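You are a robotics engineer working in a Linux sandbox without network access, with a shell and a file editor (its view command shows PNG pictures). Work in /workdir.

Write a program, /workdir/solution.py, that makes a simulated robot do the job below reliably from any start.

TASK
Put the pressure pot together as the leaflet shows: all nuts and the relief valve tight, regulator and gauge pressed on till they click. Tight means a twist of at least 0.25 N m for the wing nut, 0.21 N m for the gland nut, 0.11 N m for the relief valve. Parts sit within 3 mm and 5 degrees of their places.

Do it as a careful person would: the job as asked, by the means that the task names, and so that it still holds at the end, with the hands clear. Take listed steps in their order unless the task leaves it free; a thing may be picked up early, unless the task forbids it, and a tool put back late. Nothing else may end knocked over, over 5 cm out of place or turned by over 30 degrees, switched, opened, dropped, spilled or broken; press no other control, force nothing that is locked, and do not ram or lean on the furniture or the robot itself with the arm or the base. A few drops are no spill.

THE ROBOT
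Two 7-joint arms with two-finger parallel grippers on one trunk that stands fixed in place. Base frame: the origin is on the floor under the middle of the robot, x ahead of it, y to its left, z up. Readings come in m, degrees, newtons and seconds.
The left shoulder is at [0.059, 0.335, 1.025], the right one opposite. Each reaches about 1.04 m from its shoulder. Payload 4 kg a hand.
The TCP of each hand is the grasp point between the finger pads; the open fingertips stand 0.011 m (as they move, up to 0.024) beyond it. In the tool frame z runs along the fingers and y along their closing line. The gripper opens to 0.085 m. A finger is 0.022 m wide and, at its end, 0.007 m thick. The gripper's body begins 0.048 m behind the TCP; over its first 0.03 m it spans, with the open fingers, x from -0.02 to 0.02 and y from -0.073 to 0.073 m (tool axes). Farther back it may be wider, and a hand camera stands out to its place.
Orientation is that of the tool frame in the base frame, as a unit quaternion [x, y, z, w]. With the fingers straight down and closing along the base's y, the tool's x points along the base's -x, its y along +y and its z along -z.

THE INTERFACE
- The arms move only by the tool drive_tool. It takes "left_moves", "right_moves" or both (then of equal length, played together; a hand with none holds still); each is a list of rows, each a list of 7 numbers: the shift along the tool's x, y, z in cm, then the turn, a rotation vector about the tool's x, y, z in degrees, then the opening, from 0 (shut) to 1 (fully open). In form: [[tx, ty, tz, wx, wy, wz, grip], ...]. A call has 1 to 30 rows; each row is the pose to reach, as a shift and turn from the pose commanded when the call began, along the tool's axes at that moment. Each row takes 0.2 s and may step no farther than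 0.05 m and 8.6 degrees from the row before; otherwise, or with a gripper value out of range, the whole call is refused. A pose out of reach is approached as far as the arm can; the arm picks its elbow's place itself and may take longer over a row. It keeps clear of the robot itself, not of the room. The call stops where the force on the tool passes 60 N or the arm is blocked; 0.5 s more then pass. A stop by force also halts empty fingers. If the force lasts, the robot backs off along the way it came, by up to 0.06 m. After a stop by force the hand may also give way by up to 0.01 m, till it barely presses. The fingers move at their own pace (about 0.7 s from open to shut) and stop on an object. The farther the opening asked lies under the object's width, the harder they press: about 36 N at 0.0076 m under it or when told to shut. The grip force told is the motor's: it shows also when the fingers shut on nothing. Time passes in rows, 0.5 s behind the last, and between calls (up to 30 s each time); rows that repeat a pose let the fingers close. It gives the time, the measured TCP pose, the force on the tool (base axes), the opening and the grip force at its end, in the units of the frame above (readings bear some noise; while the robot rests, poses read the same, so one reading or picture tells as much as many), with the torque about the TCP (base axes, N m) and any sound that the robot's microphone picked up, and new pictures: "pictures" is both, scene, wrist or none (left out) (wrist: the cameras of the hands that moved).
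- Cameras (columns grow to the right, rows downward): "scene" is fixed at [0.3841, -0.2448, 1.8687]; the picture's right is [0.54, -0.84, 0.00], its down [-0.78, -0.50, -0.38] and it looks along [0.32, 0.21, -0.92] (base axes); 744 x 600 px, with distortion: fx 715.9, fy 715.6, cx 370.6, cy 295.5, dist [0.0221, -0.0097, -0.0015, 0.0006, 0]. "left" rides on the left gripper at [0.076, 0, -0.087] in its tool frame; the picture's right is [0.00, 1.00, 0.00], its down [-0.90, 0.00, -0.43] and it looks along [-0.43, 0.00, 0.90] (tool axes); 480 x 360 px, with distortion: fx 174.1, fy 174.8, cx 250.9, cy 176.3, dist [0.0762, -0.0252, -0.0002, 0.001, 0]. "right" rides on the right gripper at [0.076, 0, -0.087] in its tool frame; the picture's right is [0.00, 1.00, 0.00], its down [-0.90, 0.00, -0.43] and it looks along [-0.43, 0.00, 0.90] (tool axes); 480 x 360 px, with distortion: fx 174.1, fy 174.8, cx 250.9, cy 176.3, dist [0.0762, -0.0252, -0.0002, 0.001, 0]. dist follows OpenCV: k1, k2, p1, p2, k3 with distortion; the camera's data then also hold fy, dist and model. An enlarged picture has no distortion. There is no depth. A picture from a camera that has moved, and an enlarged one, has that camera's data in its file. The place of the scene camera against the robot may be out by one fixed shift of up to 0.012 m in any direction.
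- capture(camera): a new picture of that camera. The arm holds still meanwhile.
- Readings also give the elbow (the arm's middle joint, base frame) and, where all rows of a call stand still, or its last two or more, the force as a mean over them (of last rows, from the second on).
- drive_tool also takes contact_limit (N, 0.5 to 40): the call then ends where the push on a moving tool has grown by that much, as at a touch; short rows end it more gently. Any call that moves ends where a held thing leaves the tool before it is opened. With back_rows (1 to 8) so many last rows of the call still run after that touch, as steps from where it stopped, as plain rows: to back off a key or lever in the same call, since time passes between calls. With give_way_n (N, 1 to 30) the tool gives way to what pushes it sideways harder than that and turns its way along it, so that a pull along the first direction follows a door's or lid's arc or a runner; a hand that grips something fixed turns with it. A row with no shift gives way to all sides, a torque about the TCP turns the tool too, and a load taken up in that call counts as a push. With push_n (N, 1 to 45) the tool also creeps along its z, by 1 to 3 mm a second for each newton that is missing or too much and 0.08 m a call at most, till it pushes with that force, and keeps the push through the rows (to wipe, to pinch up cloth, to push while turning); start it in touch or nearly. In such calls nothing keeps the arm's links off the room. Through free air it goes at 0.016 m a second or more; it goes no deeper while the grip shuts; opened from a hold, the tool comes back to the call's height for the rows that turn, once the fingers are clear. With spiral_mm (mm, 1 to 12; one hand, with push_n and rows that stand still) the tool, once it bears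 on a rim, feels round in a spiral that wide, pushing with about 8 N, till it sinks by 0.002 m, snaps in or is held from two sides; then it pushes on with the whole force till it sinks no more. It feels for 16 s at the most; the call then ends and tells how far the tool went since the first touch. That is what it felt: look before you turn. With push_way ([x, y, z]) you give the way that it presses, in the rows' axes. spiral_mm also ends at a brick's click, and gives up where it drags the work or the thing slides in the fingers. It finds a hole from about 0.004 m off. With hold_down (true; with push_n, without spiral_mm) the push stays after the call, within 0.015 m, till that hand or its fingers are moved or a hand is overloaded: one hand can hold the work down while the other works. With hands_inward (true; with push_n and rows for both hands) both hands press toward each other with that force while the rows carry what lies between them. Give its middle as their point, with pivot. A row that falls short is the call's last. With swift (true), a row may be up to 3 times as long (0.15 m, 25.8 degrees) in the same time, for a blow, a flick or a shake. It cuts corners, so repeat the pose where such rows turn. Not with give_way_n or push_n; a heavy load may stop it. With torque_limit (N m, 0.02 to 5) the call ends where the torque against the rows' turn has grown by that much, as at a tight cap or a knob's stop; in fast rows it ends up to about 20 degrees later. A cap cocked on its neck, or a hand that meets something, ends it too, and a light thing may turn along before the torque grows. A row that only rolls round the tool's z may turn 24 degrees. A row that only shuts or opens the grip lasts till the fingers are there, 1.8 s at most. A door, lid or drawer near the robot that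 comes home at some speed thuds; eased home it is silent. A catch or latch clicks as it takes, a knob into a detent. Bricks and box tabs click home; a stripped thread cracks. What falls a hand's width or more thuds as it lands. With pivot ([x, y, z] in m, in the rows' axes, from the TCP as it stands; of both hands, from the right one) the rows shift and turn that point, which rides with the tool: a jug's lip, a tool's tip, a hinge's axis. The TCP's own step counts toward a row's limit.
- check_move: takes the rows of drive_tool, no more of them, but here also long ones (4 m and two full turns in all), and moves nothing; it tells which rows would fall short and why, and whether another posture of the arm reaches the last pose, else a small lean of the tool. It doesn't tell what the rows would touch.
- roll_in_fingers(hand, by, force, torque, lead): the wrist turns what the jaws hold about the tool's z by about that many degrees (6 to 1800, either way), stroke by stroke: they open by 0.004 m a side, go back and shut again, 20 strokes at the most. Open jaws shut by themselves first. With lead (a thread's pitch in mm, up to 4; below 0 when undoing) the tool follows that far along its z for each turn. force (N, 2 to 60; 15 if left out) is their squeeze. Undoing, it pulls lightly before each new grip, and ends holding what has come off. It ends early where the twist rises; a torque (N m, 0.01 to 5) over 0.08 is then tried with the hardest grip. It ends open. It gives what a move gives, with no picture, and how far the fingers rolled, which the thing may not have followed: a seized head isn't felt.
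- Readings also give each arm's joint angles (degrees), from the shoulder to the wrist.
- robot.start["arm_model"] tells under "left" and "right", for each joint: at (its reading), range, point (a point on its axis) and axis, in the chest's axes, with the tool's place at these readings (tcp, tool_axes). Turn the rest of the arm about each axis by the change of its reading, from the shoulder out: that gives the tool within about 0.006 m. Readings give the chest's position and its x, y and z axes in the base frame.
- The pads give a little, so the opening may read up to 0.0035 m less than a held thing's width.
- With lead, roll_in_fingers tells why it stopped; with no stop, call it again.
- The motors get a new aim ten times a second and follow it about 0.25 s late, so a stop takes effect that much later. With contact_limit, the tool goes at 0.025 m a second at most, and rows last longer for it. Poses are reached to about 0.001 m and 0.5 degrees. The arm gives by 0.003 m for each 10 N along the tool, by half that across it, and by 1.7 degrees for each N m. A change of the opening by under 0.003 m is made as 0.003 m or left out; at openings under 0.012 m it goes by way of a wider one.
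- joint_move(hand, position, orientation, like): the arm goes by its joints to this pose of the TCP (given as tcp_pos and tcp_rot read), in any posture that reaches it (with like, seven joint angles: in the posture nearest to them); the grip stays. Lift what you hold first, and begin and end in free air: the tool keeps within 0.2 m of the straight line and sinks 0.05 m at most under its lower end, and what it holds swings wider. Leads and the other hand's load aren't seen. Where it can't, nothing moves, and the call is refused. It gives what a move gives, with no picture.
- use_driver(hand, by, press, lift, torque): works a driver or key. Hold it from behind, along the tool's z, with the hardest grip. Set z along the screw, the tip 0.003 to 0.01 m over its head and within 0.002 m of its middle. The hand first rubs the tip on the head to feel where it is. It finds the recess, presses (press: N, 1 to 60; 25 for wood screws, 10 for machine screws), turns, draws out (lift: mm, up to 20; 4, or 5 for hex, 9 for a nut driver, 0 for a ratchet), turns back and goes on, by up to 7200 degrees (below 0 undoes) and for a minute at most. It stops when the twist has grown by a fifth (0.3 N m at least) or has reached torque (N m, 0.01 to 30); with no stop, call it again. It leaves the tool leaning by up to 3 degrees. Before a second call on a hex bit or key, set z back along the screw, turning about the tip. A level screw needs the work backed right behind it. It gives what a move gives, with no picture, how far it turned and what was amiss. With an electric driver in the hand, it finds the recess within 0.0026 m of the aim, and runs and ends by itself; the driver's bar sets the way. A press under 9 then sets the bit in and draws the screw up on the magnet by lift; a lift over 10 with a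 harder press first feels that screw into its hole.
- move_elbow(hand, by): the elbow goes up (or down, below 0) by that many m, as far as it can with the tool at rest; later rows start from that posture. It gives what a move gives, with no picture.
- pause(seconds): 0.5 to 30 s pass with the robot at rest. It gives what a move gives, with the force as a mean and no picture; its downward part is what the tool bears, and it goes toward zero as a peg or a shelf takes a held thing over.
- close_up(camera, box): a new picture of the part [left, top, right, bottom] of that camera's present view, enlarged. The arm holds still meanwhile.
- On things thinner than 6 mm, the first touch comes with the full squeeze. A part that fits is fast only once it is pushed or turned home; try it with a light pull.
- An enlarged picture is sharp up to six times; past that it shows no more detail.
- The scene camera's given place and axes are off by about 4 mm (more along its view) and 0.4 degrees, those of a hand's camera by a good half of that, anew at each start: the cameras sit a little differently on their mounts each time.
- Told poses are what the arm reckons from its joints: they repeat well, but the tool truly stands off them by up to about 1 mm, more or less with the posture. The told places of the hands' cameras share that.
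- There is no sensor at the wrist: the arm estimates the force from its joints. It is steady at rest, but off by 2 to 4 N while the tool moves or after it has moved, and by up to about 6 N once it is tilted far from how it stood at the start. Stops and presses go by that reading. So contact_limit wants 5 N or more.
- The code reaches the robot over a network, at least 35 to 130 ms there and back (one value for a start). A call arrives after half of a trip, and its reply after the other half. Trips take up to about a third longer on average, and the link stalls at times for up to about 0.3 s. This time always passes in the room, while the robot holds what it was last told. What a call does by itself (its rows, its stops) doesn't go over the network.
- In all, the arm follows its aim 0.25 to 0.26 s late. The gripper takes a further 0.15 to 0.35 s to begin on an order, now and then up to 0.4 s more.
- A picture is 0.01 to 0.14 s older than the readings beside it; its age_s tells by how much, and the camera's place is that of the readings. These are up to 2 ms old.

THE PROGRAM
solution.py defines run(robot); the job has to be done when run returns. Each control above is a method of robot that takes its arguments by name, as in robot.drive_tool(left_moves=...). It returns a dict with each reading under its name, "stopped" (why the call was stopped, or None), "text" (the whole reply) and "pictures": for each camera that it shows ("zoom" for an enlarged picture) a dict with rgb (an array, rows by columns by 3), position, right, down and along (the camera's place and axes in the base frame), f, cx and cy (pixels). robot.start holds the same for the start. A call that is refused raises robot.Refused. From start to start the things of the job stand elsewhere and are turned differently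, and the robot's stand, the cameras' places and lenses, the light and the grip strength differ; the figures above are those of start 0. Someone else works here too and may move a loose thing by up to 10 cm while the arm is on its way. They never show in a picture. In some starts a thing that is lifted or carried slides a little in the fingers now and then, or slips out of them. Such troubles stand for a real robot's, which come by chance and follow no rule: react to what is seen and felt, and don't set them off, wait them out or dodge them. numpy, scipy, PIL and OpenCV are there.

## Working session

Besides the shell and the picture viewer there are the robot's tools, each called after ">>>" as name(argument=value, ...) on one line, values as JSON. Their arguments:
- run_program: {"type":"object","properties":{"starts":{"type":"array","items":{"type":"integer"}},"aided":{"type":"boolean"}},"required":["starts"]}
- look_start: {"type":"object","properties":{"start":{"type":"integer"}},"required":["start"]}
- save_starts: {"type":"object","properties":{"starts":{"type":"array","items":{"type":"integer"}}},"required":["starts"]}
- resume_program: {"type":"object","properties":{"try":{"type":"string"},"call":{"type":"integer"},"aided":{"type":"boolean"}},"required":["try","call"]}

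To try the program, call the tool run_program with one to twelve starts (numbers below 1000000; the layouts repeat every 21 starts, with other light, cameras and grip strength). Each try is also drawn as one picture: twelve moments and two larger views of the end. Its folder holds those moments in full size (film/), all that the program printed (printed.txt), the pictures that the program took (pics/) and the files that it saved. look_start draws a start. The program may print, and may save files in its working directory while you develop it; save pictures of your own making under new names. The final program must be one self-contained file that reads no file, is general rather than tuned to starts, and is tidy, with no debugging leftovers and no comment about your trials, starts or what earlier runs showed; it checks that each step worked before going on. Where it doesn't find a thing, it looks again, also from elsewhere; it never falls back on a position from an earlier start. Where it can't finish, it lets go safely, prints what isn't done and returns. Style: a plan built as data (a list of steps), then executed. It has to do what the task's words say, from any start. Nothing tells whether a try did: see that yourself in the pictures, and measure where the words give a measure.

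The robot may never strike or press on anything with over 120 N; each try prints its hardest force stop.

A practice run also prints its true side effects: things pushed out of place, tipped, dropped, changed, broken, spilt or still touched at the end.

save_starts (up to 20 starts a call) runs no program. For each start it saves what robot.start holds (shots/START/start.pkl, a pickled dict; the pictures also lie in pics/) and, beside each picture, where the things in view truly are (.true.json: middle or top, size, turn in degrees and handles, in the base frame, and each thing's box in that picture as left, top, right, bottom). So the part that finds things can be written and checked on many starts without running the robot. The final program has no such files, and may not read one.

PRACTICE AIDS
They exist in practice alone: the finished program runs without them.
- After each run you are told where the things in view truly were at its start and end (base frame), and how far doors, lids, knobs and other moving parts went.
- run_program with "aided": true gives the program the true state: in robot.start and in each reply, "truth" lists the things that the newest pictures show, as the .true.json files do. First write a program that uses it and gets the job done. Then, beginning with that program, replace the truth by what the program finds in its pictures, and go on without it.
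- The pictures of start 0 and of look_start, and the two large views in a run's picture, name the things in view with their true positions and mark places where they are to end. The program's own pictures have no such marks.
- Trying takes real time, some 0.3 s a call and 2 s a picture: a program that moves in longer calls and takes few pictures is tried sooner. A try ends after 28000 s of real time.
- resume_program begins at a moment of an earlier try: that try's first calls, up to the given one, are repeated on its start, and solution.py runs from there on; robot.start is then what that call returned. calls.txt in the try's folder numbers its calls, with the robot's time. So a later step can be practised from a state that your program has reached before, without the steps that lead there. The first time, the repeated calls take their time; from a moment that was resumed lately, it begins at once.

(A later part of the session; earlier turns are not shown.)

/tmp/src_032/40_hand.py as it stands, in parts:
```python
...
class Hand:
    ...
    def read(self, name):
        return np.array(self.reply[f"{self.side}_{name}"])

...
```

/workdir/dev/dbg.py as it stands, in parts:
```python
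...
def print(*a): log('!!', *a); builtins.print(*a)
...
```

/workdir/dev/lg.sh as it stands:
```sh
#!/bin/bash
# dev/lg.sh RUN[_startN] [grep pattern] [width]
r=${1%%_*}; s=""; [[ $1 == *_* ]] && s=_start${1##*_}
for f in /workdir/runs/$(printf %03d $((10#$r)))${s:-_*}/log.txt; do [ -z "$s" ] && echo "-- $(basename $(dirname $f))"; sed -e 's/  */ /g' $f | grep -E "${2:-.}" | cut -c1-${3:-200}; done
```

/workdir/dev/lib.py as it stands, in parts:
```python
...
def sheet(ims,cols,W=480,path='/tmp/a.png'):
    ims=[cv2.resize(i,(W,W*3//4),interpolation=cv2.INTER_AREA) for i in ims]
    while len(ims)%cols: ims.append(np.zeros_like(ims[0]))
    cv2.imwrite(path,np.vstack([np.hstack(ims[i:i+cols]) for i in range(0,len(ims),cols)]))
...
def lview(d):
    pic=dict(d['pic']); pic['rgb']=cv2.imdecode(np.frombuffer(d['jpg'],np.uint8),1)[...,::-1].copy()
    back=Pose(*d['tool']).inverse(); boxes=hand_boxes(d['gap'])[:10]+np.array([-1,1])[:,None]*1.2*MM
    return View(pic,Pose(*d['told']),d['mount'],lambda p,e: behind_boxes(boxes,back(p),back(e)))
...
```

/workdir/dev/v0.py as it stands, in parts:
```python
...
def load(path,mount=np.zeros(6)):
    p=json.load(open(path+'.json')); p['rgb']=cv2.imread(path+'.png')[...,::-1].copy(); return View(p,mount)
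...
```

```bash
cd /workdir; cat dev/dbg.py 2>/dev/null | head -150; cat dev/drop.py
```

```text
# ---- development logging
import pickle, time, builtins, traceback
np.set_printoptions(suppress=True, precision=4, linewidth=220)
LOG = open('log.txt', 'w')
def log(*a): builtins.print(*a, file=LOG, flush=True)
def print(*a): log('!!', *a); builtins.print(*a)
def ps(p): return '(%.1f %.1f %.1f) yaw %.1f tilt %.1f' % (*(p.p*1000), p.yaw, p.tilt)
SPY = [None]
class Spy:
    def __init__(s, robot):
        s.r = robot; s.start = robot.start; s.Refused = robot.Refused; s.n = 0; s.truth = {}; s.note(robot.start); SPY[0] = s; s.fresh = {}
        if 'left' not in (robot.start.get('pictures') or {}) or 'right' not in robot.start['pictures']:
            s.start = dict(s.pause(seconds=0.5)); s.start['pictures'] = {c: s.capture(camera=c)['pictures'][c] for c in ('left', 'right', 'scene')}
    def note(s, r):
        seen = {}
        for t in r.get('truth', []) or []: seen.setdefault(t['name'], []).append(t)
        if r.get('pictures'): s.fresh = seen
        s.truth.update(seen)
    def __getattr__(s, name):
        def f(**k):
            r = getattr(s.r, name)(**k); s.n += 1; s.note(r); s.last = list(r['pictures'].values())[0] if r.get('pictures') else None
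            h = k.get('hand') or ('left' if 'left_moves' in k else 'right' if 'right_moves' in k else None)
            if h:
                R = Rotation.from_quat(r[h+'_tcp_rot']).as_matrix(); sw, yw = swing_and_twist(R)
                opts = ' '.join('%s=%.3g' % (a[:3], b) for a, b in k.items() if not a.endswith('_moves') and a != 'hand' and b)
                extra = ' | '.join(l for l in r['text'].split('\n') if not l.startswith(('t:', 'left_', 'right_', 'chest', 'right joints allow', 'left joints allow')))
                extra = re.sub(r'stopped in row (\d+) \(\w+ hand\): the (force|torque) (on the tool changed|grew).*?(\||$)', r'STOP-\2 row \1 ', extra)
                log('  #%d t%.0f %s %s %s' % (s.n, r['t'], h[0], name if name != 'drive_tool' else 'n%d' % len(k[h+'_moves']), opts), '(%.1f %.1f %.1f)' % tuple(np.array(r[h+'_tcp_pos'])*1000), 'yaw%.1f ln%.1f' % (yw, np.degrees(np.linalg.norm(sw))),
                    'F %.0f %.0f %.0f' % tuple(r[h+'_contact_force']), 'Mz %.2f' % r[h+'_moment'][2], 'gap%.1f/%.0f' % (r[h+'_finger_gap']*1000, r[h+'_grasp_force']), 'q%.0f,%.0f' % tuple(np.array(r[h+'_joint angles'])[[3,6]]), extra)
            return r
        return f
TN={'pot':'pressure pot','closed pot':'pressure pot','liner':'pot liner','gasket':'lid gasket','lid':'pot lid','tube':'pick-up tube','washer':'clamp washer','wing nut':'wing nut','gland nut':'gland nut','valve':'relief valve','regulator':'air regulator','gauge':'air gauge'}
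def tpose(name, t):
    p=np.array(t['centre']); p[2]=t['foot_top_z'][0]; yaw=t['yaw']+90
    if name=='regulator': p-=toward(yaw+90)*0.0065
    return Pose.upright(p,yaw)
def versus(name, pose):
    ts = SPY[0].fresh.get(TN.get(name), [])
    if not ts: return ''
    t = min(ts, key=lambda t: flat(np.array(t['centre']) - pose.p)); q = tpose(name, t)
    return 'TRUE%+.1f%+.1f%+.1f y%+.0f t%.0f' % (*((q.p - pose.p) * 1000), wrap(q.yaw - pose.yaw, SHAPES[name].period) * (SHAPES[name].marks is not None), t['tilt'])
_fit = fit; NFIT = [0]; QUIET = [0]
def fit(views, shape, pose, *a, **k):
    r = _fit(views, shape, pose, *a, **k)
    if QUIET[0]: return r
    name = [n for n, s in SHAPES.items() if s is shape]; name = name[0] if name else '?'
    import sys; who = sys._getframe(1).f_code.co_name
    if who == 'check_pot' and name == '?': return r
    if who == 'pot_follows':
        L = sys._getframe(1).f_locals
        if 'seen' not in L or (abs(wrap(L['before'].yaw - L['seen'].pose.yaw)) < 1.5 and r.quality > 0.5): return r
        log('  follows q%.2f/%.2f turn %.1f' % (L['seen'].quality, r.quality, wrap(L['before'].yaw - L['seen'].pose.yaw)), 'd%+.1f%+.1f' % tuple((L['seen'].pose.p - L['before'].p)[:2] * 1000), versus(name, L['seen'].pose))
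        return r
    if who == '<genexpr>': TRIES.append((views, shape, pose, r)); return r
    NFIT[0] += 1; show(views, shape, pose, r, who, name); return r
TRIES = []
def flush(who):
    if TRIES:
        views, shape, pose, r = max(TRIES, key=lambda t: t[3].quality); pose = TRIES[0][2]
        log('  tries', ' '.join('%.2f' % t[3].quality for t in TRIES)); NFIT[0] += 1; TRIES.clear()
        show(views, shape, pose, r, who, [n for n, s in SHAPES.items() if s is shape][0])
def show(views, shape, pose, r, who, name):
    log('  fit%d %s %s' % (NFIT[0], who, name), ps(r.pose), 'q%.2f' % r.quality, 'd%+.1f%+.1f%+.1f' % tuple((r.pose.p - pose.p) * 1000), versus(name, r.pose))
    for i, view in enumerate(views[-1:]):
        im = np.ascontiguousarray(view.rgb[..., ::-1]); e = seen_edges(view, shape, r.pose)
        for u in view.project(r.pose(e[:, :3])): cv2.circle(im, tuple(int(round(c * 16)) for c in np.clip(u, -999, 9999)), 8, (255, 0, 255), -1, cv2.LINE_AA, 4)
        cv2.putText(im, '%d %s %s q%.2f' % (NFIT[0], who, name, r.quality), (4, 16), 0, 0.5, (0, 255, 255), 1)
        cv2.imwrite('fit%03d_%d.jpg' % (NFIT[0], i), im, [cv2.IMWRITE_JPEG_QUALITY, 88])
_scan = scan
def scan(*a, **k):
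    r = _scan(*a, **k)
    if not QUIET[0]: log('  scan %.2f' % r[0][0])
    return r
_cand = Crew.candidates
def candidates(*a):
    QUIET[0] = 1
    try: return _cand(*a)
    finally: QUIET[0] = 0
Crew.candidates = candidates
_assign = Crew.assign
def assign(self, found):
    parts = self.missing; _assign(self, found); SPY[0].fresh = SPY[0].truth
    for kind in {p.kind: 0 for p in parts}:
        mine = [p.pose for p in parts if p.kind == kind and not p.missing]
        c = sorted([f for f in found if f[1] == kind], key=lambda f: -f[0])
        log('  assign', kind, *['%.2f %s' % (max([f[0] for f in c if flat(f[2].p - p.p) < 0.012] or [0]), versus(kind, p) or ps(p)) for p in mine], '| next', ['%.2f (%.0f %.0f)' % (f[0], *(f[2].p[:2]*1000)) for f in c if all(flat(f[2].p - p.p) > 0.012 for p in mine)][:1])
Crew.assign = assign
def traced(cls, name):
    f = getattr(cls, name)
    def g(self, *a, **k):
        if name not in ('check_load','check_pot','sight_seated'): log('>', name, *[getattr(getattr(x, 'step', x), 'kind', None) or getattr(x, 'side', '') for x in a])
        try: return f(self, *a, **k)
        finally: flush(name)
    setattr(cls, name, g)
for n in 'check_load check_pot sight_seated run_round carry search calibrate draw_pot pick line_up inspect recover screw_on press_on put_back tighten grip_again push_on_top'.split():
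    if hasattr(Job, n): traced(Job, n)
JOB = []
_look = Hand.look; LOOKS = open('looks.pkl', 'wb')
def look(self, points, others, past_load=True):
    v = _look(self, points, others, past_load); spy = SPY[0]
    import sys; f = sys._getframe(1); who = []
    while f and len(who) < 6: who.append(f.f_code.co_name); f = f.f_back
    pickle.dump(dict(n=spy.n, side=self.side, tool=(self.pose.p, self.pose.R), told=(v.told.p, v.told.R), mount=self.mount, gap=self.gap, who=who, truth=spy.fresh, pot=JOB and JOB[0].pot.pose and (JOB[0].pot.pose.p, JOB[0].pot.pose.R), aim=(self.aim.p, self.aim.R),
                     load=self.load and (self.load.part.kind, self.load.pose.p, self.load.pose.R), pic={k: x for k, x in spy.last.items() if k != 'rgb'},
                     jpg=cv2.imencode('.jpg', v.rgb[..., ::-1], [cv2.IMWRITE_JPEG_QUALITY, 97])[1].tobytes()), LOOKS); LOOKS.flush()
    return v
Hand.look = look

def truth_of(kind, before):
    ts = SPY[0].fresh.get(TN[kind], [])
    ts = [t for t in ts if all(flat(np.array(t['centre']) - p) > 0.004 for p in before)]
    return ts[0] if ts else None

def run(robot):
    robot=Spy(robot); job=Job(robot); b=job.bench
    rng=np.random.default_rng(int(abs(robot.start['left_tcp_pos'][0])*1e6))
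    try:
        job.prepare()
        for step in PLAN[:3]: job.do(step)
        save_state(job,3,next=3)
        for k,(step,part) in enumerate(list(zip(PLAN,b.parts))[3:]):
            try:
                work=Work(step,part); hand=job.pick(work); load=hand.load
                h=rng.choice([0.02,0.06,0.13,-1]) if part.kind!='tube' else rng.choice([0.03,0.14])
                way=np.sign(SHOULDERS[hand.side][1])
                spot=b.free_spot(hand.side) if h>0 else job.pot.pose.p+toward(rng.uniform(0,360))*0.062+UP*0.11
                if h>0 and spot[0]<0.64: spot=np.array([0.70,way*rng.uniform(0.15,0.4),BENCH])
                hh=h if h>0 else 0.035
                R=hand.aim.R@load.pose.R
                v=unit((job.pot.pose.p-spot)*[1,1,0])*(0.012 if h>0 else 0.004)
                start=Pose(spot+UP*hh-v*2,R)@load.pose.inverse()
                job.travel(hand,start)
                rows=[]
                for i in range(1,6):
                    s=hand.aim.inverse()@start.shifted(v*i); rows.append([*(100*s.p),0,0,0,min(1,(load.gap+0.02)/FULL)])
                hand.reply=robot.drive_tool(**{hand.side+'_moves':np.array(rows).tolist()}); hand.aim=hand.pose; hand.at_rest=False; hand.landings=0
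                hand.load=None; hand.opening=FULL
                others=[b.place_of(p).p for p in b.parts if p.kind==part.kind and p is not part]
                part.pose=Pose(spot); part.missing=True
                job.raise_camera(hand,np.array([np.clip(spot[0]-0.1,0.5,0.7),spot[1],BENCH+0.38]))
                corners=np.array([(x,y,0) for x in (1,-1) for y in (1,-1)])
                job.look(hand,spot+corners*0.15); t=truth_of(part.kind,others)
                if not t: job.look(hand,spot+corners*0.5); t=truth_of(part.kind,others)
                if not t: log('DROP',part.kind,'h%.0f'%(h*1000),'gone'); part.pose=None; part.missing=False; continue
                c=np.array(t['centre']); log('DROP',part.kind,'h%.0f'%(h*1000),'went %.0f'%(flat(c-spot)*1000),'tilt',t['tilt'],'z',t['foot_top_z'],'at',t['centre'][:2],'yaw',t['yaw'])
                part.pose=Pose([*c[:2],t['foot_top_z'][0]-(0.13 if part.kind=='tube' else 0)]); part.missing=False
                if c[2]>0.7 and 0.4<c[0]<0.85:
                    for roll in (180,90,270):
                        tool=Pose(c+UP*0.075,tool_axes(bearing(hand.side,c)+roll))
                        tool=tool.at_height(max(tool.p[2],b.safe_height(tool,tool)))
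                        if reach_left(hand.side,tool)>0:
                            job.travel(hand,tool); job.look(hand,c+BALL*(0.09 if part.kind=='tube' else 0.045))
                save_state(job,4+k,next=4+k)
            except Trouble as e:
                log('!!',part.kind,e)
                for h_ in job.hands.values(): h_.load=None
                part.missing=False
        log('ALL DONE')
    except Exception:
        log('FAILED',traceback.format_exc()); builtins.print('FAILED')
    job.clear_hands(); robot.capture(camera='scene')
```

```bash
cd /workdir; cat dev/x1.py; cat > /tmp/c.py <<'E'
exec(open('dev/lib.py').read())
C=pickle.load(open('dev/cases.pkl','rb'))
print(C[0].keys(), C[0]['t'])
for i,c in enumerate(C):
    t=c['t']; print(i,c['run'][-3:],c['kind'],'tilt',t['tilt'],'z',np.round(np.array(t['foot_top_z'])*1000-740),np.round(np.array(t['centre'][:2])*1000),len(c['close']))
E
python3 /tmp/c.py
```

```text
def tp(p): return None if p is None else (p.p.tolist(),p.R.tolist())
def fp(t): return None if t is None else Pose(*t)
def save_state(job,key,**extra):
    b=job.bench
    st=dict(pot=(b.pot.kind,tp(b.pot.pose)),parts=[(p.kind,tp(p.pose),tp(p.seat),tp(p.home)) for p in b.parts],stands=b.stands.tolist(),boards=b.boards.tolist(),
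            hands=[((h.mount.tolist(),tp(h.camera)),h.opening,tp(h.aim),h.landings,h.load and (b.parts.index(h.load.part),tp(h.load.pose),h.load.gap,h.load.quality)) for h in job.hands.values()],extra=extra)
    pickle.dump(st,open('state_%s.pkl'%key,'wb'),2); log('=== state',key,'after call',SPY[0].n)
def load_state(job):
    st=pickle.loads(STATE); b=job.bench; b.pot.kind=st['pot'][0]; b.pot.pose=fp(st['pot'][1]); b.pot.missing=False; b.parts=[Part(k,fp(a),False,fp(h[0] if h else a),fp(c)) for k,a,c,*h in st['parts']]; b.stands=np.array(st['stands']); b.boards=np.array(st.get('boards',b.boards))
    for h,(m,o,a,l,ld) in zip(job.hands.values(),st['hands']): h.mount,h.camera,h.opening,h.aim,h.landings,h.load=*((np.array(m[0]),fp(m[1])) if len(m)==2 else (np.array(m),CAMERA)),o,fp(a),l,ld and Load(b.parts[ld[0]],fp(ld[1]),ld[2],ld[-1])
    return st['extra']
def tlog(*names):
    for n in names: log('   TRUE',n,[(t['centre'],t['yaw'],t['tilt'],t['foot_top_z']) for t in SPY[0].truth.get(TN[n],[])])
dict_keys(['wide', 'close', 'used', 'kind', 't', 'run']) {'name': 'clamp washer', 'centre': [0.516, 0.018, 0.852], 'size': [0.022, 0.022, 0.004], 'yaw': -114.0, 'tilt': 0, 'foot_top_z': [0.85, 0.854]}
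0 114 washer tilt 0 z [110. 114.] [516.  18.] 3
1 114 washer tilt 0 z [0. 4.] [ 706. -260.] 3
2 114 washer tilt 0 z [0. 4.] [ 702. -380.] 3
3 114 wing nut tilt 0 z [ 0. 20.] [ 704. -413.] 3
4 115 washer tilt 1 z [113. 118.] [620.  27.] 3
5 115 washer tilt 0 z [0. 4.] [ 703. -358.] 3
6 115 washer tilt 0 z [4. 8.] [ 703. -363.] 3
7 115 wing nut tilt 0 z [ 0. 20.] [ 706. -281.] 3
8 115 wing nut tilt 27 z [105. 141.] [538. -72.] 3
9 115 wing nut tilt 0 z [ 8. 28.] [ 707. -365.] 3
10 115 tube tilt 88 z [-7. 22.] [649. 117.] 3
11 115 gland nut tilt 0 z [ 0. 15.] [711. 183.] 3
12 115 valve tilt 1 z [113. 149.] [543.  44.] 3
13 115 gauge tilt 63 z [-8. 60.] [514. 119.] 3
14 115 regulator tilt 90 z [-10.  35.] [629. 232.] 3
15 116 washer tilt 0 z [0. 4.] [ 703. -392.] 3
16 116 washer tilt 0 z [0. 4.] [ 700. -349.] 3
17 116 washer tilt 0 z [110. 114.] [534. -66.] 3
18 116 wing nut tilt 0 z [ 0. 20.] [ 706. -264.] 3
19 116 wing nut tilt 0 z [ 0. 20.] [ 703. -296.] 3
20 116 wing nut tilt 90 z [-5. 21.] [ 680. -271.] 3
21 116 tube tilt 88 z [-7. 21.] [650. 105.] 3
22 116 gland nut tilt 0 z [ 0. 15.] [622. 184.] 3
23 116 valve tilt 90 z [-4. 24.] [693. 209.] 3
24 116 gauge tilt 90 z [109. 152.] [610. -11.] 3
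25 116 regulator tilt 90 z [-750. -705.] [271. -39.] 0
26 117 washer tilt 0 z [110. 114.] [525. -71.] 3
27 117 washer tilt 0 z [0. 4.] [ 726. -202.] 3
28 117 washer tilt 0 z [0. 4.] [ 703. -273.] 3
29 117 wing nut tilt 0 z [ 0. 20.] [ 706. -222.] 3
30 117 wing nut tilt 0 z [ 0. 20.] [ 692. -108.] 3
31 117 wing nut tilt 4 z [-1. 22.] [ 704. -293.] 3
32 117 tube tilt 88 z [-6. 21.] [693.  67.] 3
33 117 gland nut tilt 0 z [ 0. 15.] [698. 163.] 3
34 117 valve tilt 0 z [ 0. 36.] [670. 250.] 3
35 117 gauge tilt 0 z [ 0. 37.] [741. 334.] 3
36 117 regulator tilt 90 z [-10.  35.] [626. 401.] 3
37 118 washer tilt 0 z [0. 4.] [ 731. -227.] 3
38 118 washer tilt 0 z [110. 114.] [533.  32.] 3
39 118 washer tilt 0 z [110. 114.] [633.  -1.] 3
40 118 wing nut tilt 0 z [110. 130.] [620. -64.] 3
41 118 wing nut tilt 0 z [ 8. 28.] [ 570. -233.] 3
42 118 tube tilt 0 z [  0. 152.] [710. 185.] 3
43 118 gland nut tilt 18 z [109. 135.] [502. -26.] 3
44 118 valve tilt 90 z [106. 134.] [567.  46.] 3
45 118 gauge tilt 0 z [114. 151.] [634.   1.] 3
46 118 regulator tilt 90 z [-10.  35.] [ 797. -231.] 0
47 119 washer tilt 0 z [0. 4.] [ 710. -170.] 3
48 119 washer tilt 12 z [-1.  9.] [ 693. -180.] 3
49 119 washer tilt 0 z [4. 8.] [ 708. -165.] 3
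50 119 wing nut tilt 0 z [ 0. 20.] [ 704. -334.] 3
51 119 wing nut tilt 0 z [110. 130.] [565.  45.] 3
52 119 wing nut tilt 0 z [110. 130.] [514. -49.] 3
53 119 tube tilt 88 z [-6. 21.] [649. 126.] 3
54 119 gland nut tilt 0 z [ 0. 15.] [720. 186.] 3
55 119 valve tilt 90 z [-2. 22.] [723. 249.] 3
56 119 gauge tilt 0 z [ 0. 37.] [719. 359.] 3
```

```bash
cd /workdir; dev/lg.sh 036_135 '!!|PINCH|^>|variant' 200 | head -40; cat dev/pinch.py
```

```text
> search
> pick washer
> put_back right
> pick washer
> put_back right
> pick washer
> recover
> search
> pick washer
> recover
> search
> pick washer
> recover
> search
> pick washer
> recover
> search
> pick washer
> recover
> search
> pick gasket
> put_back right
> pick gasket
> put_back right
> pick gasket
> put_back right
> pick gasket
> put_back right
> pick gasket
> put_back right

import dataclasses
def run(robot):
    robot=Spy(robot); job=Job(robot); b=job.bench
    try:
        job.search(); b.note_homes()
        for k,variants in ((3,[(-1.5,4),(0,4),(-3,4),(-1.5,2),(-1.5,8),(-1.5,99)]),(1,[(-1,6),(-1,4),(-3,6),(-1,99)])):
            step,part=PLAN[k],b.parts[k]; g0=GRIPS[step.kind]
            hand=job.pick(Work(step,part))
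            spot=b.free_spot(hand.side) if k==3 else None
            if k==3: part.home=Pose(spot)
            else: part.home=Pose((0.70,-0.215,BENCH)) if 0 else Pose(b.free_spot(hand.side))
            log('SPOT',ps(part.home))
            job.put_back(hand)
            for tips,sq in variants:
                GRIPS[step.kind]=dataclasses.replace(g0,tips=tips,squeeze=sq)
                try:
                    hand=job.pick(Work(step,part)); g=hand.gap; p0=hand.load.pose
                    hand.go(hand.aim.shifted(UP*0.02)); hand.go(hand.aim.shifted((0.05,0.03,0))); hand.go(hand.aim.shifted((-0.05,-0.03,0))); robot.pause(seconds=6)
                    try: job.check_load(hand)
                    except Trouble as e: log('   ',e)
                    log('RESULT',step.kind,tips,sq,'gap %.1f %.1f'%(g*1000,hand.gap*1000),'force',hand.read('grasp_force'),'moved',np.round((hand.load.pose.p-p0.p)*1000,1),'tilt %.1f'%(hand.pose@hand.load.pose).tilt)
                    hand.check_hold(); job.put_back(hand)
                except Trouble as e:
                    log('RESULT',step.kind,tips,sq,'TROUBLE',e); job.recover()
        log('ALL DONE')
    except Exception:
        log('FAILED',traceback.format_exc()); builtins.print('FAILED')
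```

```bash
cd /workdir; ls runs | grep ^036; for r in runs/036*; do echo $r; grep -h RESULT $r/log.txt | cut -c1-130; done; grep -n -A40 'RESULT washer -1.5 4' runs/036*start135/log.txt | cut -c1-170 | head -75
```

```text
036_start135
036_start139
036_start140
runs/036_start135
RESULT washer -1.5 4 gap 21.1 21.1 force 19.9 moved [0. 0. 0.] tilt 0.0
RESULT washer 0 4 TROUBLE the washer slipped out of the fingers
RESULT washer -3 4 TROUBLE the washer isn't where it was
RESULT washer -1.5 2 TROUBLE the fingers met something beside the washer
RESULT washer -1.5 8 TROUBLE the fingers didn't close on the washer
RESULT washer -1.5 99 TROUBLE the fingers didn't close on the washer
RESULT gasket -1 6 gap 10.6 10.6 force 25.2 moved [0. 0. 0.] tilt 0.2
RESULT gasket -1 4 gap 10.6 10.6 force 24.1 moved [0. 0. 0.] tilt 0.2
RESULT gasket -3 6 gap 9.9 9.9 force 27.7 moved [0. 0. 0.] tilt 0.4
RESULT gasket -1 99 gap 9.6 9.6 force 41.9 moved [0. 0. 0.] tilt 0.1
runs/036_start139
runs/036_start140
61:RESULT washer -1.5 4 gap 21.1 21.1 force 19.9 moved [0. 0. 0.] tilt 0.0
62-> put_back right
63-  #54 t88 r n1  (569.4 -458.9 833.2) yaw164.9 ln20.0 F 1 -1 -0 Mz 0.09 gap21.1/20 q110,-11 
64-  #55 t89 r n1  (568.3 -459.3 833.1) yaw164.9 ln20.0 F 1 -2 -1 Mz 0.16 gap21.1/20 q110,-11 
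65-  #56 t90 r n1  (568.2 -459.4 811.2) yaw164.9 ln20.0 F 0 -1 1 Mz 0.11 gap21.1/20 q111,-11 
66-  #57 t91 r n1  (568.4 -459.1 803.9) yaw164.9 ln20.1 F 1 -1 2 Mz -0.01 gap21.1/20 q111,-12 
67-  #58 t92 r n1  (568.5 -458.6 793.2) yaw164.9 ln20.0 F 0 -1 0 Mz -0.01 gap21.1/20 q112,-12 
68-  #59 t94 r n1 con=7 (568.7 -458.9 766.5) yaw164.8 ln20.0 F 1 -1 2 Mz 0.01 gap21.1/20 q112,-12 STOP-force row 1 
69-  #60 t95 r n1  (568.7 -459.0 766.4) yaw164.8 ln20.0 F 1 -1 1 Mz 0.01 gap33.3/0 q112,-12 
70-> pick washer
71-  #61 t97 r n2  (568.3 -458.8 833.0) yaw164.8 ln20.0 F 2 -0 -0 Mz -0.11 gap33.3/0 q110,-11 
72-  #62 t98 r n1  (569.5 -458.4 832.8) yaw164.8 ln20.0 F 1 -0 -0 Mz -0.10 gap33.3/0 q110,-11 
73-  scan 0.89
74-  fit12 locate washer (574.5 -460.2 736.6) yaw -15.0 tilt 0.0 q0.96 d-0.5+0.2-3.4 TRUE+0.5+0.2+3.4 y-0 t0
75-  #65 t100 r n2  (568.2 -458.4 784.1) yaw165.4 ln19.8 F 0 -1 0 Mz 0.03 gap33.3/0 q112,-11 
76-  scan 0.90
77-  fit13 locate washer (574.1 -459.8 736.3) yaw -15.0 tilt 0.0 q0.95 d+0.0-0.0-0.3 TRUE+0.9-0.2+3.7 y-0 t0
78-  fit14 settle washer (574.5 -460.1 737.3) yaw -15.0 tilt 0.0 q0.85 d+0.3-0.2+1.0 TRUE+0.5+0.1+2.7 y-0 t0
79-  fit15 settle washer (574.7 -460.0 739.9) yaw -15.0 tilt 0.0 q0.70 d+0.3+0.1-0.1 TRUE+0.3-0.0+0.1 y-0 t0
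80-  #68 t103 r n1 con=7 (568.9 -458.9 766.9) yaw165.3 ln19.8 F 1 0 1 Mz 0.08 gap33.3/0 q112,-11 
81-  #69 t104 r n1  (568.8 -458.7 766.8) yaw164.8 ln19.8 F 1 0 2 Mz 0.19 gap20.8/20 q112,-12 
82-  tries 0.58 0.58 0.58
83-  fit16 check_load washer (575.3 -459.8 739.9) yaw -15.0 tilt 0.0 q0.58 d+0.7+0.4-0.0 TRUE-0.3-0.2+0.1 y-0 t1
84-  #72 t106 r n2  (568.3 -458.6 782.4) yaw164.8 ln19.8 F 1 -0 -1 Mz -0.16 gap20.8/20 q112,-11 
85-  #73 t107 r n1  (568.3 -458.3 802.2) yaw164.8 ln19.8 F -0 -1 1 Mz -0.02 gap20.8/20 q111,-11 
86-  #74 t108 r n2  (619.1 -428.7 801.7) yaw164.8 ln19.8 F 1 -0 -0 Mz -0.06 gap20.8/19 q102,-14 
87-  #75 t109 r n2  (580.9 -451.7 801.7) yaw164.8 ln20.2 F 0 -1 0 Mz -0.01 gap18.2/0 q109,-12 stopped in row 2 (right hand): the held thing left the tool; the commanded p
88-RESULT washer 0 4 TROUBLE the washer slipped out of the fingers
89-> recover
90-> search
91-  #76 t111 r n1  (580.4 -451.7 833.4) yaw164.8 ln20.4 F 1 -0 -0 Mz 0.06 gap85.1/0 q108,-11 
92-  #77 t112 r n7  (468.7 -451.9 1009.2) yaw179.9 ln25.5 F 2 0 -1 Mz -0.04 gap85.1/0 q115,30 
93-  assign washer 0.78 TRUE+5.0+2.8-16.0 y-0 t0 | next ['0.43 (609 -331)']
94-> pick washer
95-  #80 t117 r n8  (618.2 -418.5 832.7) yaw165.3 ln20.0 F 1 0 -0 Mz -0.14 gap32.3/0 q102,-18 
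96-  scan 0.61
97-  fit17 locate washer (628.5 -417.7 737.4) yaw -0.0 tilt 0.0 q0.96 d-2.6+0.7-18.6 TRUE+0.5+0.7+2.6 y-0 t0
98-  #83 t120 r n2  (622.6 -416.2 781.2) yaw165.3 ln20.1 F 0 0 -0 Mz -0.08 gap32.3/0 q103,-20 
99-  scan 0.05
100-  fit18 locate washer (629.9 -414.6 737.6) yaw -0.0 tilt 0.0 q0.05 d-0.5-0.2+0.3 TRUE-71.9+14.6+2.4 y-0 t0
101-RESULT washer -3 4 TROUBLE the washer isn't where it was
```

```bash
cd /workdir; cat > /tmp/c.py <<'E'
exec(open('dev/lib.py').read())
C=pickle.load(open('dev/cases.pkl','rb'))
ims=[]
for i in (8,20,43,48,23,44,55,13,24,14,36,10):
    c=C[i]; d=c['close'][0]; v=lview(d); im=np.ascontiguousarray(v.rgb[...,::-1]); cv2.putText(im,'%d %s'%(i,c['kind']),(4,20),0,0.7,(0,255,255),2); ims.append(im)
sheet(ims,4,400)
E
python3 /tmp/c.py
```

```text
(no output)
```

View /tmp/a.png

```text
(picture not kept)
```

```bash
cd /workdir; rm -rf /tmp/src_036; cp -r src /tmp/src_036; cp -r src dev/src_036; cat > /tmp/c.py <<'E'
exec(open('dev/lib.py').read())
C=pickle.load(open('dev/cases.pkl','rb'))
for i in (8,20,43,48,23,44,55,13,24,14,36,10): print(i,C[i]['t'], [d['n'] for d in C[i]['close']], type(C[i]['wide']), C[i]['used'] if not isinstance(C[i]['used'],dict) else '')
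E
python3 /tmp/c.py | cut -c1-260; ls runs/035*start145/ | head -30; dev/lg.sh 035_145 '!!|assign|=== state' 170 | head -30
```

```text
8 {'name': 'wing nut', 'centre': [0.538, -0.072, 0.863], 'size': [0.038, 0.017, 0.02], 'yaw': -88.0, 'tilt': 27, 'foot_top_z': [0.845, 0.881]} [397, 400, 404] <class 'list'> 1
20 {'name': 'wing nut', 'centre': [0.68, -0.271, 0.748], 'size': [0.038, 0.017, 0.02], 'yaw': -90.0, 'tilt': 90, 'foot_top_z': [0.735, 0.761]} [342, 345, 349] <class 'list'> 1
43 {'name': 'gland nut', 'centre': [0.502, -0.026, 0.862], 'size': [0.031, 0.031, 0.016], 'yaw': -96.0, 'tilt': 18, 'foot_top_z': [0.849, 0.875]} [377, 380, 384] <class 'list'> 1
48 {'name': 'clamp washer', 'centre': [0.693, -0.18, 0.744], 'size': [0.022, 0.022, 0.004], 'yaw': -106.0, 'tilt': 12, 'foot_top_z': [0.739, 0.749]} [227, 230, 234] <class 'list'> 1
23 {'name': 'relief valve', 'centre': [0.693, 0.209, 0.75], 'size': [0.02, 0.02, 0.036], 'yaw': -135.0, 'tilt': 90, 'foot_top_z': [0.736, 0.764]} [431, 434, 438] <class 'list'> 1
44 {'name': 'relief valve', 'centre': [0.567, 0.046, 0.86], 'size': [0.02, 0.02, 0.036], 'yaw': -66.0, 'tilt': 90, 'foot_top_z': [0.846, 0.874]} [407, 410, 414] <class 'list'> 1
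55 {'name': 'relief valve', 'centre': [0.723, 0.249, 0.75], 'size': [0.02, 0.02, 0.036], 'yaw': -170.0, 'tilt': 90, 'foot_top_z': [0.738, 0.762]} [439, 442, 446] <class 'list'> 1
13 {'name': 'air gauge', 'centre': [0.514, 0.119, 0.766], 'size': [0.041, 0.041, 0.037], 'yaw': -134.0, 'tilt': 63, 'foot_top_z': [0.732, 0.8]} [545, 548, 552] <class 'list'> 1
24 {'name': 'air gauge', 'centre': [0.61, -0.011, 0.871], 'size': [0.041, 0.041, 0.037], 'yaw': -168.0, 'tilt': 90, 'foot_top_z': [0.849, 0.892]} [462, 465, 469] <class 'list'> 1
14 {'name': 'air regulator', 'centre': [0.629, 0.232, 0.752], 'size': [0.043, 0.03, 0.058], 'yaw': -15.0, 'tilt': 90, 'foot_top_z': [0.73, 0.775]} [575, 578, 582] <class 'list'> 1
36 {'name': 'air regulator', 'centre': [0.626, 0.401, 0.752], 'size': [0.043, 0.03, 0.058], 'yaw': -27.0, 'tilt': 90, 'foot_top_z': [0.73, 0.775]} [529, 532, 536] <class 'list'> 1
10 {'name': 'pick-up tube', 'centre': [0.649, 0.117, 0.747], 'size': [0.018, 0.018, 0.152], 'yaw': -33.0, 'tilt': 88, 'foot_top_z': [0.733, 0.762]} [455, 458, 462] <class 'list'> 1
calls.txt
film
film.png
fit001_0.jpg
fit002_0.jpg
fit003_0.jpg
fit004_0.jpg
fit005_0.jpg
fit006_0.jpg
fit007_0.jpg
fit008_0.jpg
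fit009_0.jpg
fit010_0.jpg
fit011_0.jpg
fit012_0.jpg
fit013_0.jpg
fit014_0.jpg
fit015_0.jpg
fit016_0.jpg
fit017_0.jpg
fit018_0.jpg
fit019_0.jpg
fit020_0.jpg
fit021_0.jpg
fit022_0.jpg
fit023_0.jpg
fit024_0.jpg
fit025_0.jpg
fit026_0.jpg
fit027_0.jpg
 assign pot 0.58 TRUE+3.2-8.4+0.0 y-1 t0 | next []
 assign liner 0.70 TRUE-1.9-2.0+0.0 y+0 t0 | next ['0.25 (756 -354)']
 assign gasket 0.93 TRUE-2.4-3.0+0.0 y+0 t0 | next []
 assign lid 0.84 TRUE+1.1-4.8+0.0 y+0 t0 | next ['0.09 (809 -198)']
 assign washer 0.83 TRUE-2.4-2.3+0.0 y+0 t0 0.83 TRUE-3.2-2.9+0.0 y+0 t0 0.77 TRUE-3.2-3.0+0.0 y+0 t0 | next ['0.65 (595 320)']
 assign wing nut 0.91 TRUE-2.8-2.2+0.0 y-0 t0 0.90 TRUE-2.3-2.6+0.0 y-0 t0 0.89 TRUE-2.8-3.1+0.0 y+0 t0 | next ['0.65 (632 532)']
 assign tube 0.57 TRUE+0.1-1.5+0.0 y-0 t0 | next ['0.28 (615 -291)']
 assign gland nut 0.82 TRUE-0.4-4.0+0.0 y-0 t0 | next []
 assign valve 0.52 TRUE+0.2-4.0+0.0 y-0 t0 | next ['0.16 (607 181)']
 assign gauge 0.71 TRUE+0.4-4.7+0.0 y-5 t0 | next ['0.23 (938 152)']
 assign regulator 0.74 TRUE+0.5-4.0+0.0 y-5 t0 | next ['0.27 (933 154)']
=== state 0 after call 61
=== state 1 after call 93
=== state 2 after call 129
=== state 3 after call 185
!! trouble: the washer slipped out of the fingers
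 assign washer 0.38 TRUE+3.8+0.7-17.0 y+0 t26 | next ['0.80 (590 -259)']
!! trouble: the washer isn't where it was
 assign washer 0.39 TRUE+4.1+0.6-17.0 y+0 t26 | next ['0.85 (590 -259)']
!! trouble: the washer isn't where it was
 assign washer 0.38 TRUE+4.5+0.7-17.0 y+0 t26 | next ['0.85 (590 -259)']
!! trouble: the washer isn't where it was
 assign washer | next ['0.83 (590 -259)']
 assign washer | next ['0.83 (590 -258)']
 assign washer | next ['0.72 (592 316)']
 assign washer | next ['0.83 (590 -259)']
!! trouble: can't find the washer
 assign washer | next ['0.86 (590 -259)']
 assign washer | next ['0.83 (589 -259)']
 assign washer | next ['0.72 (593 -324)']
```

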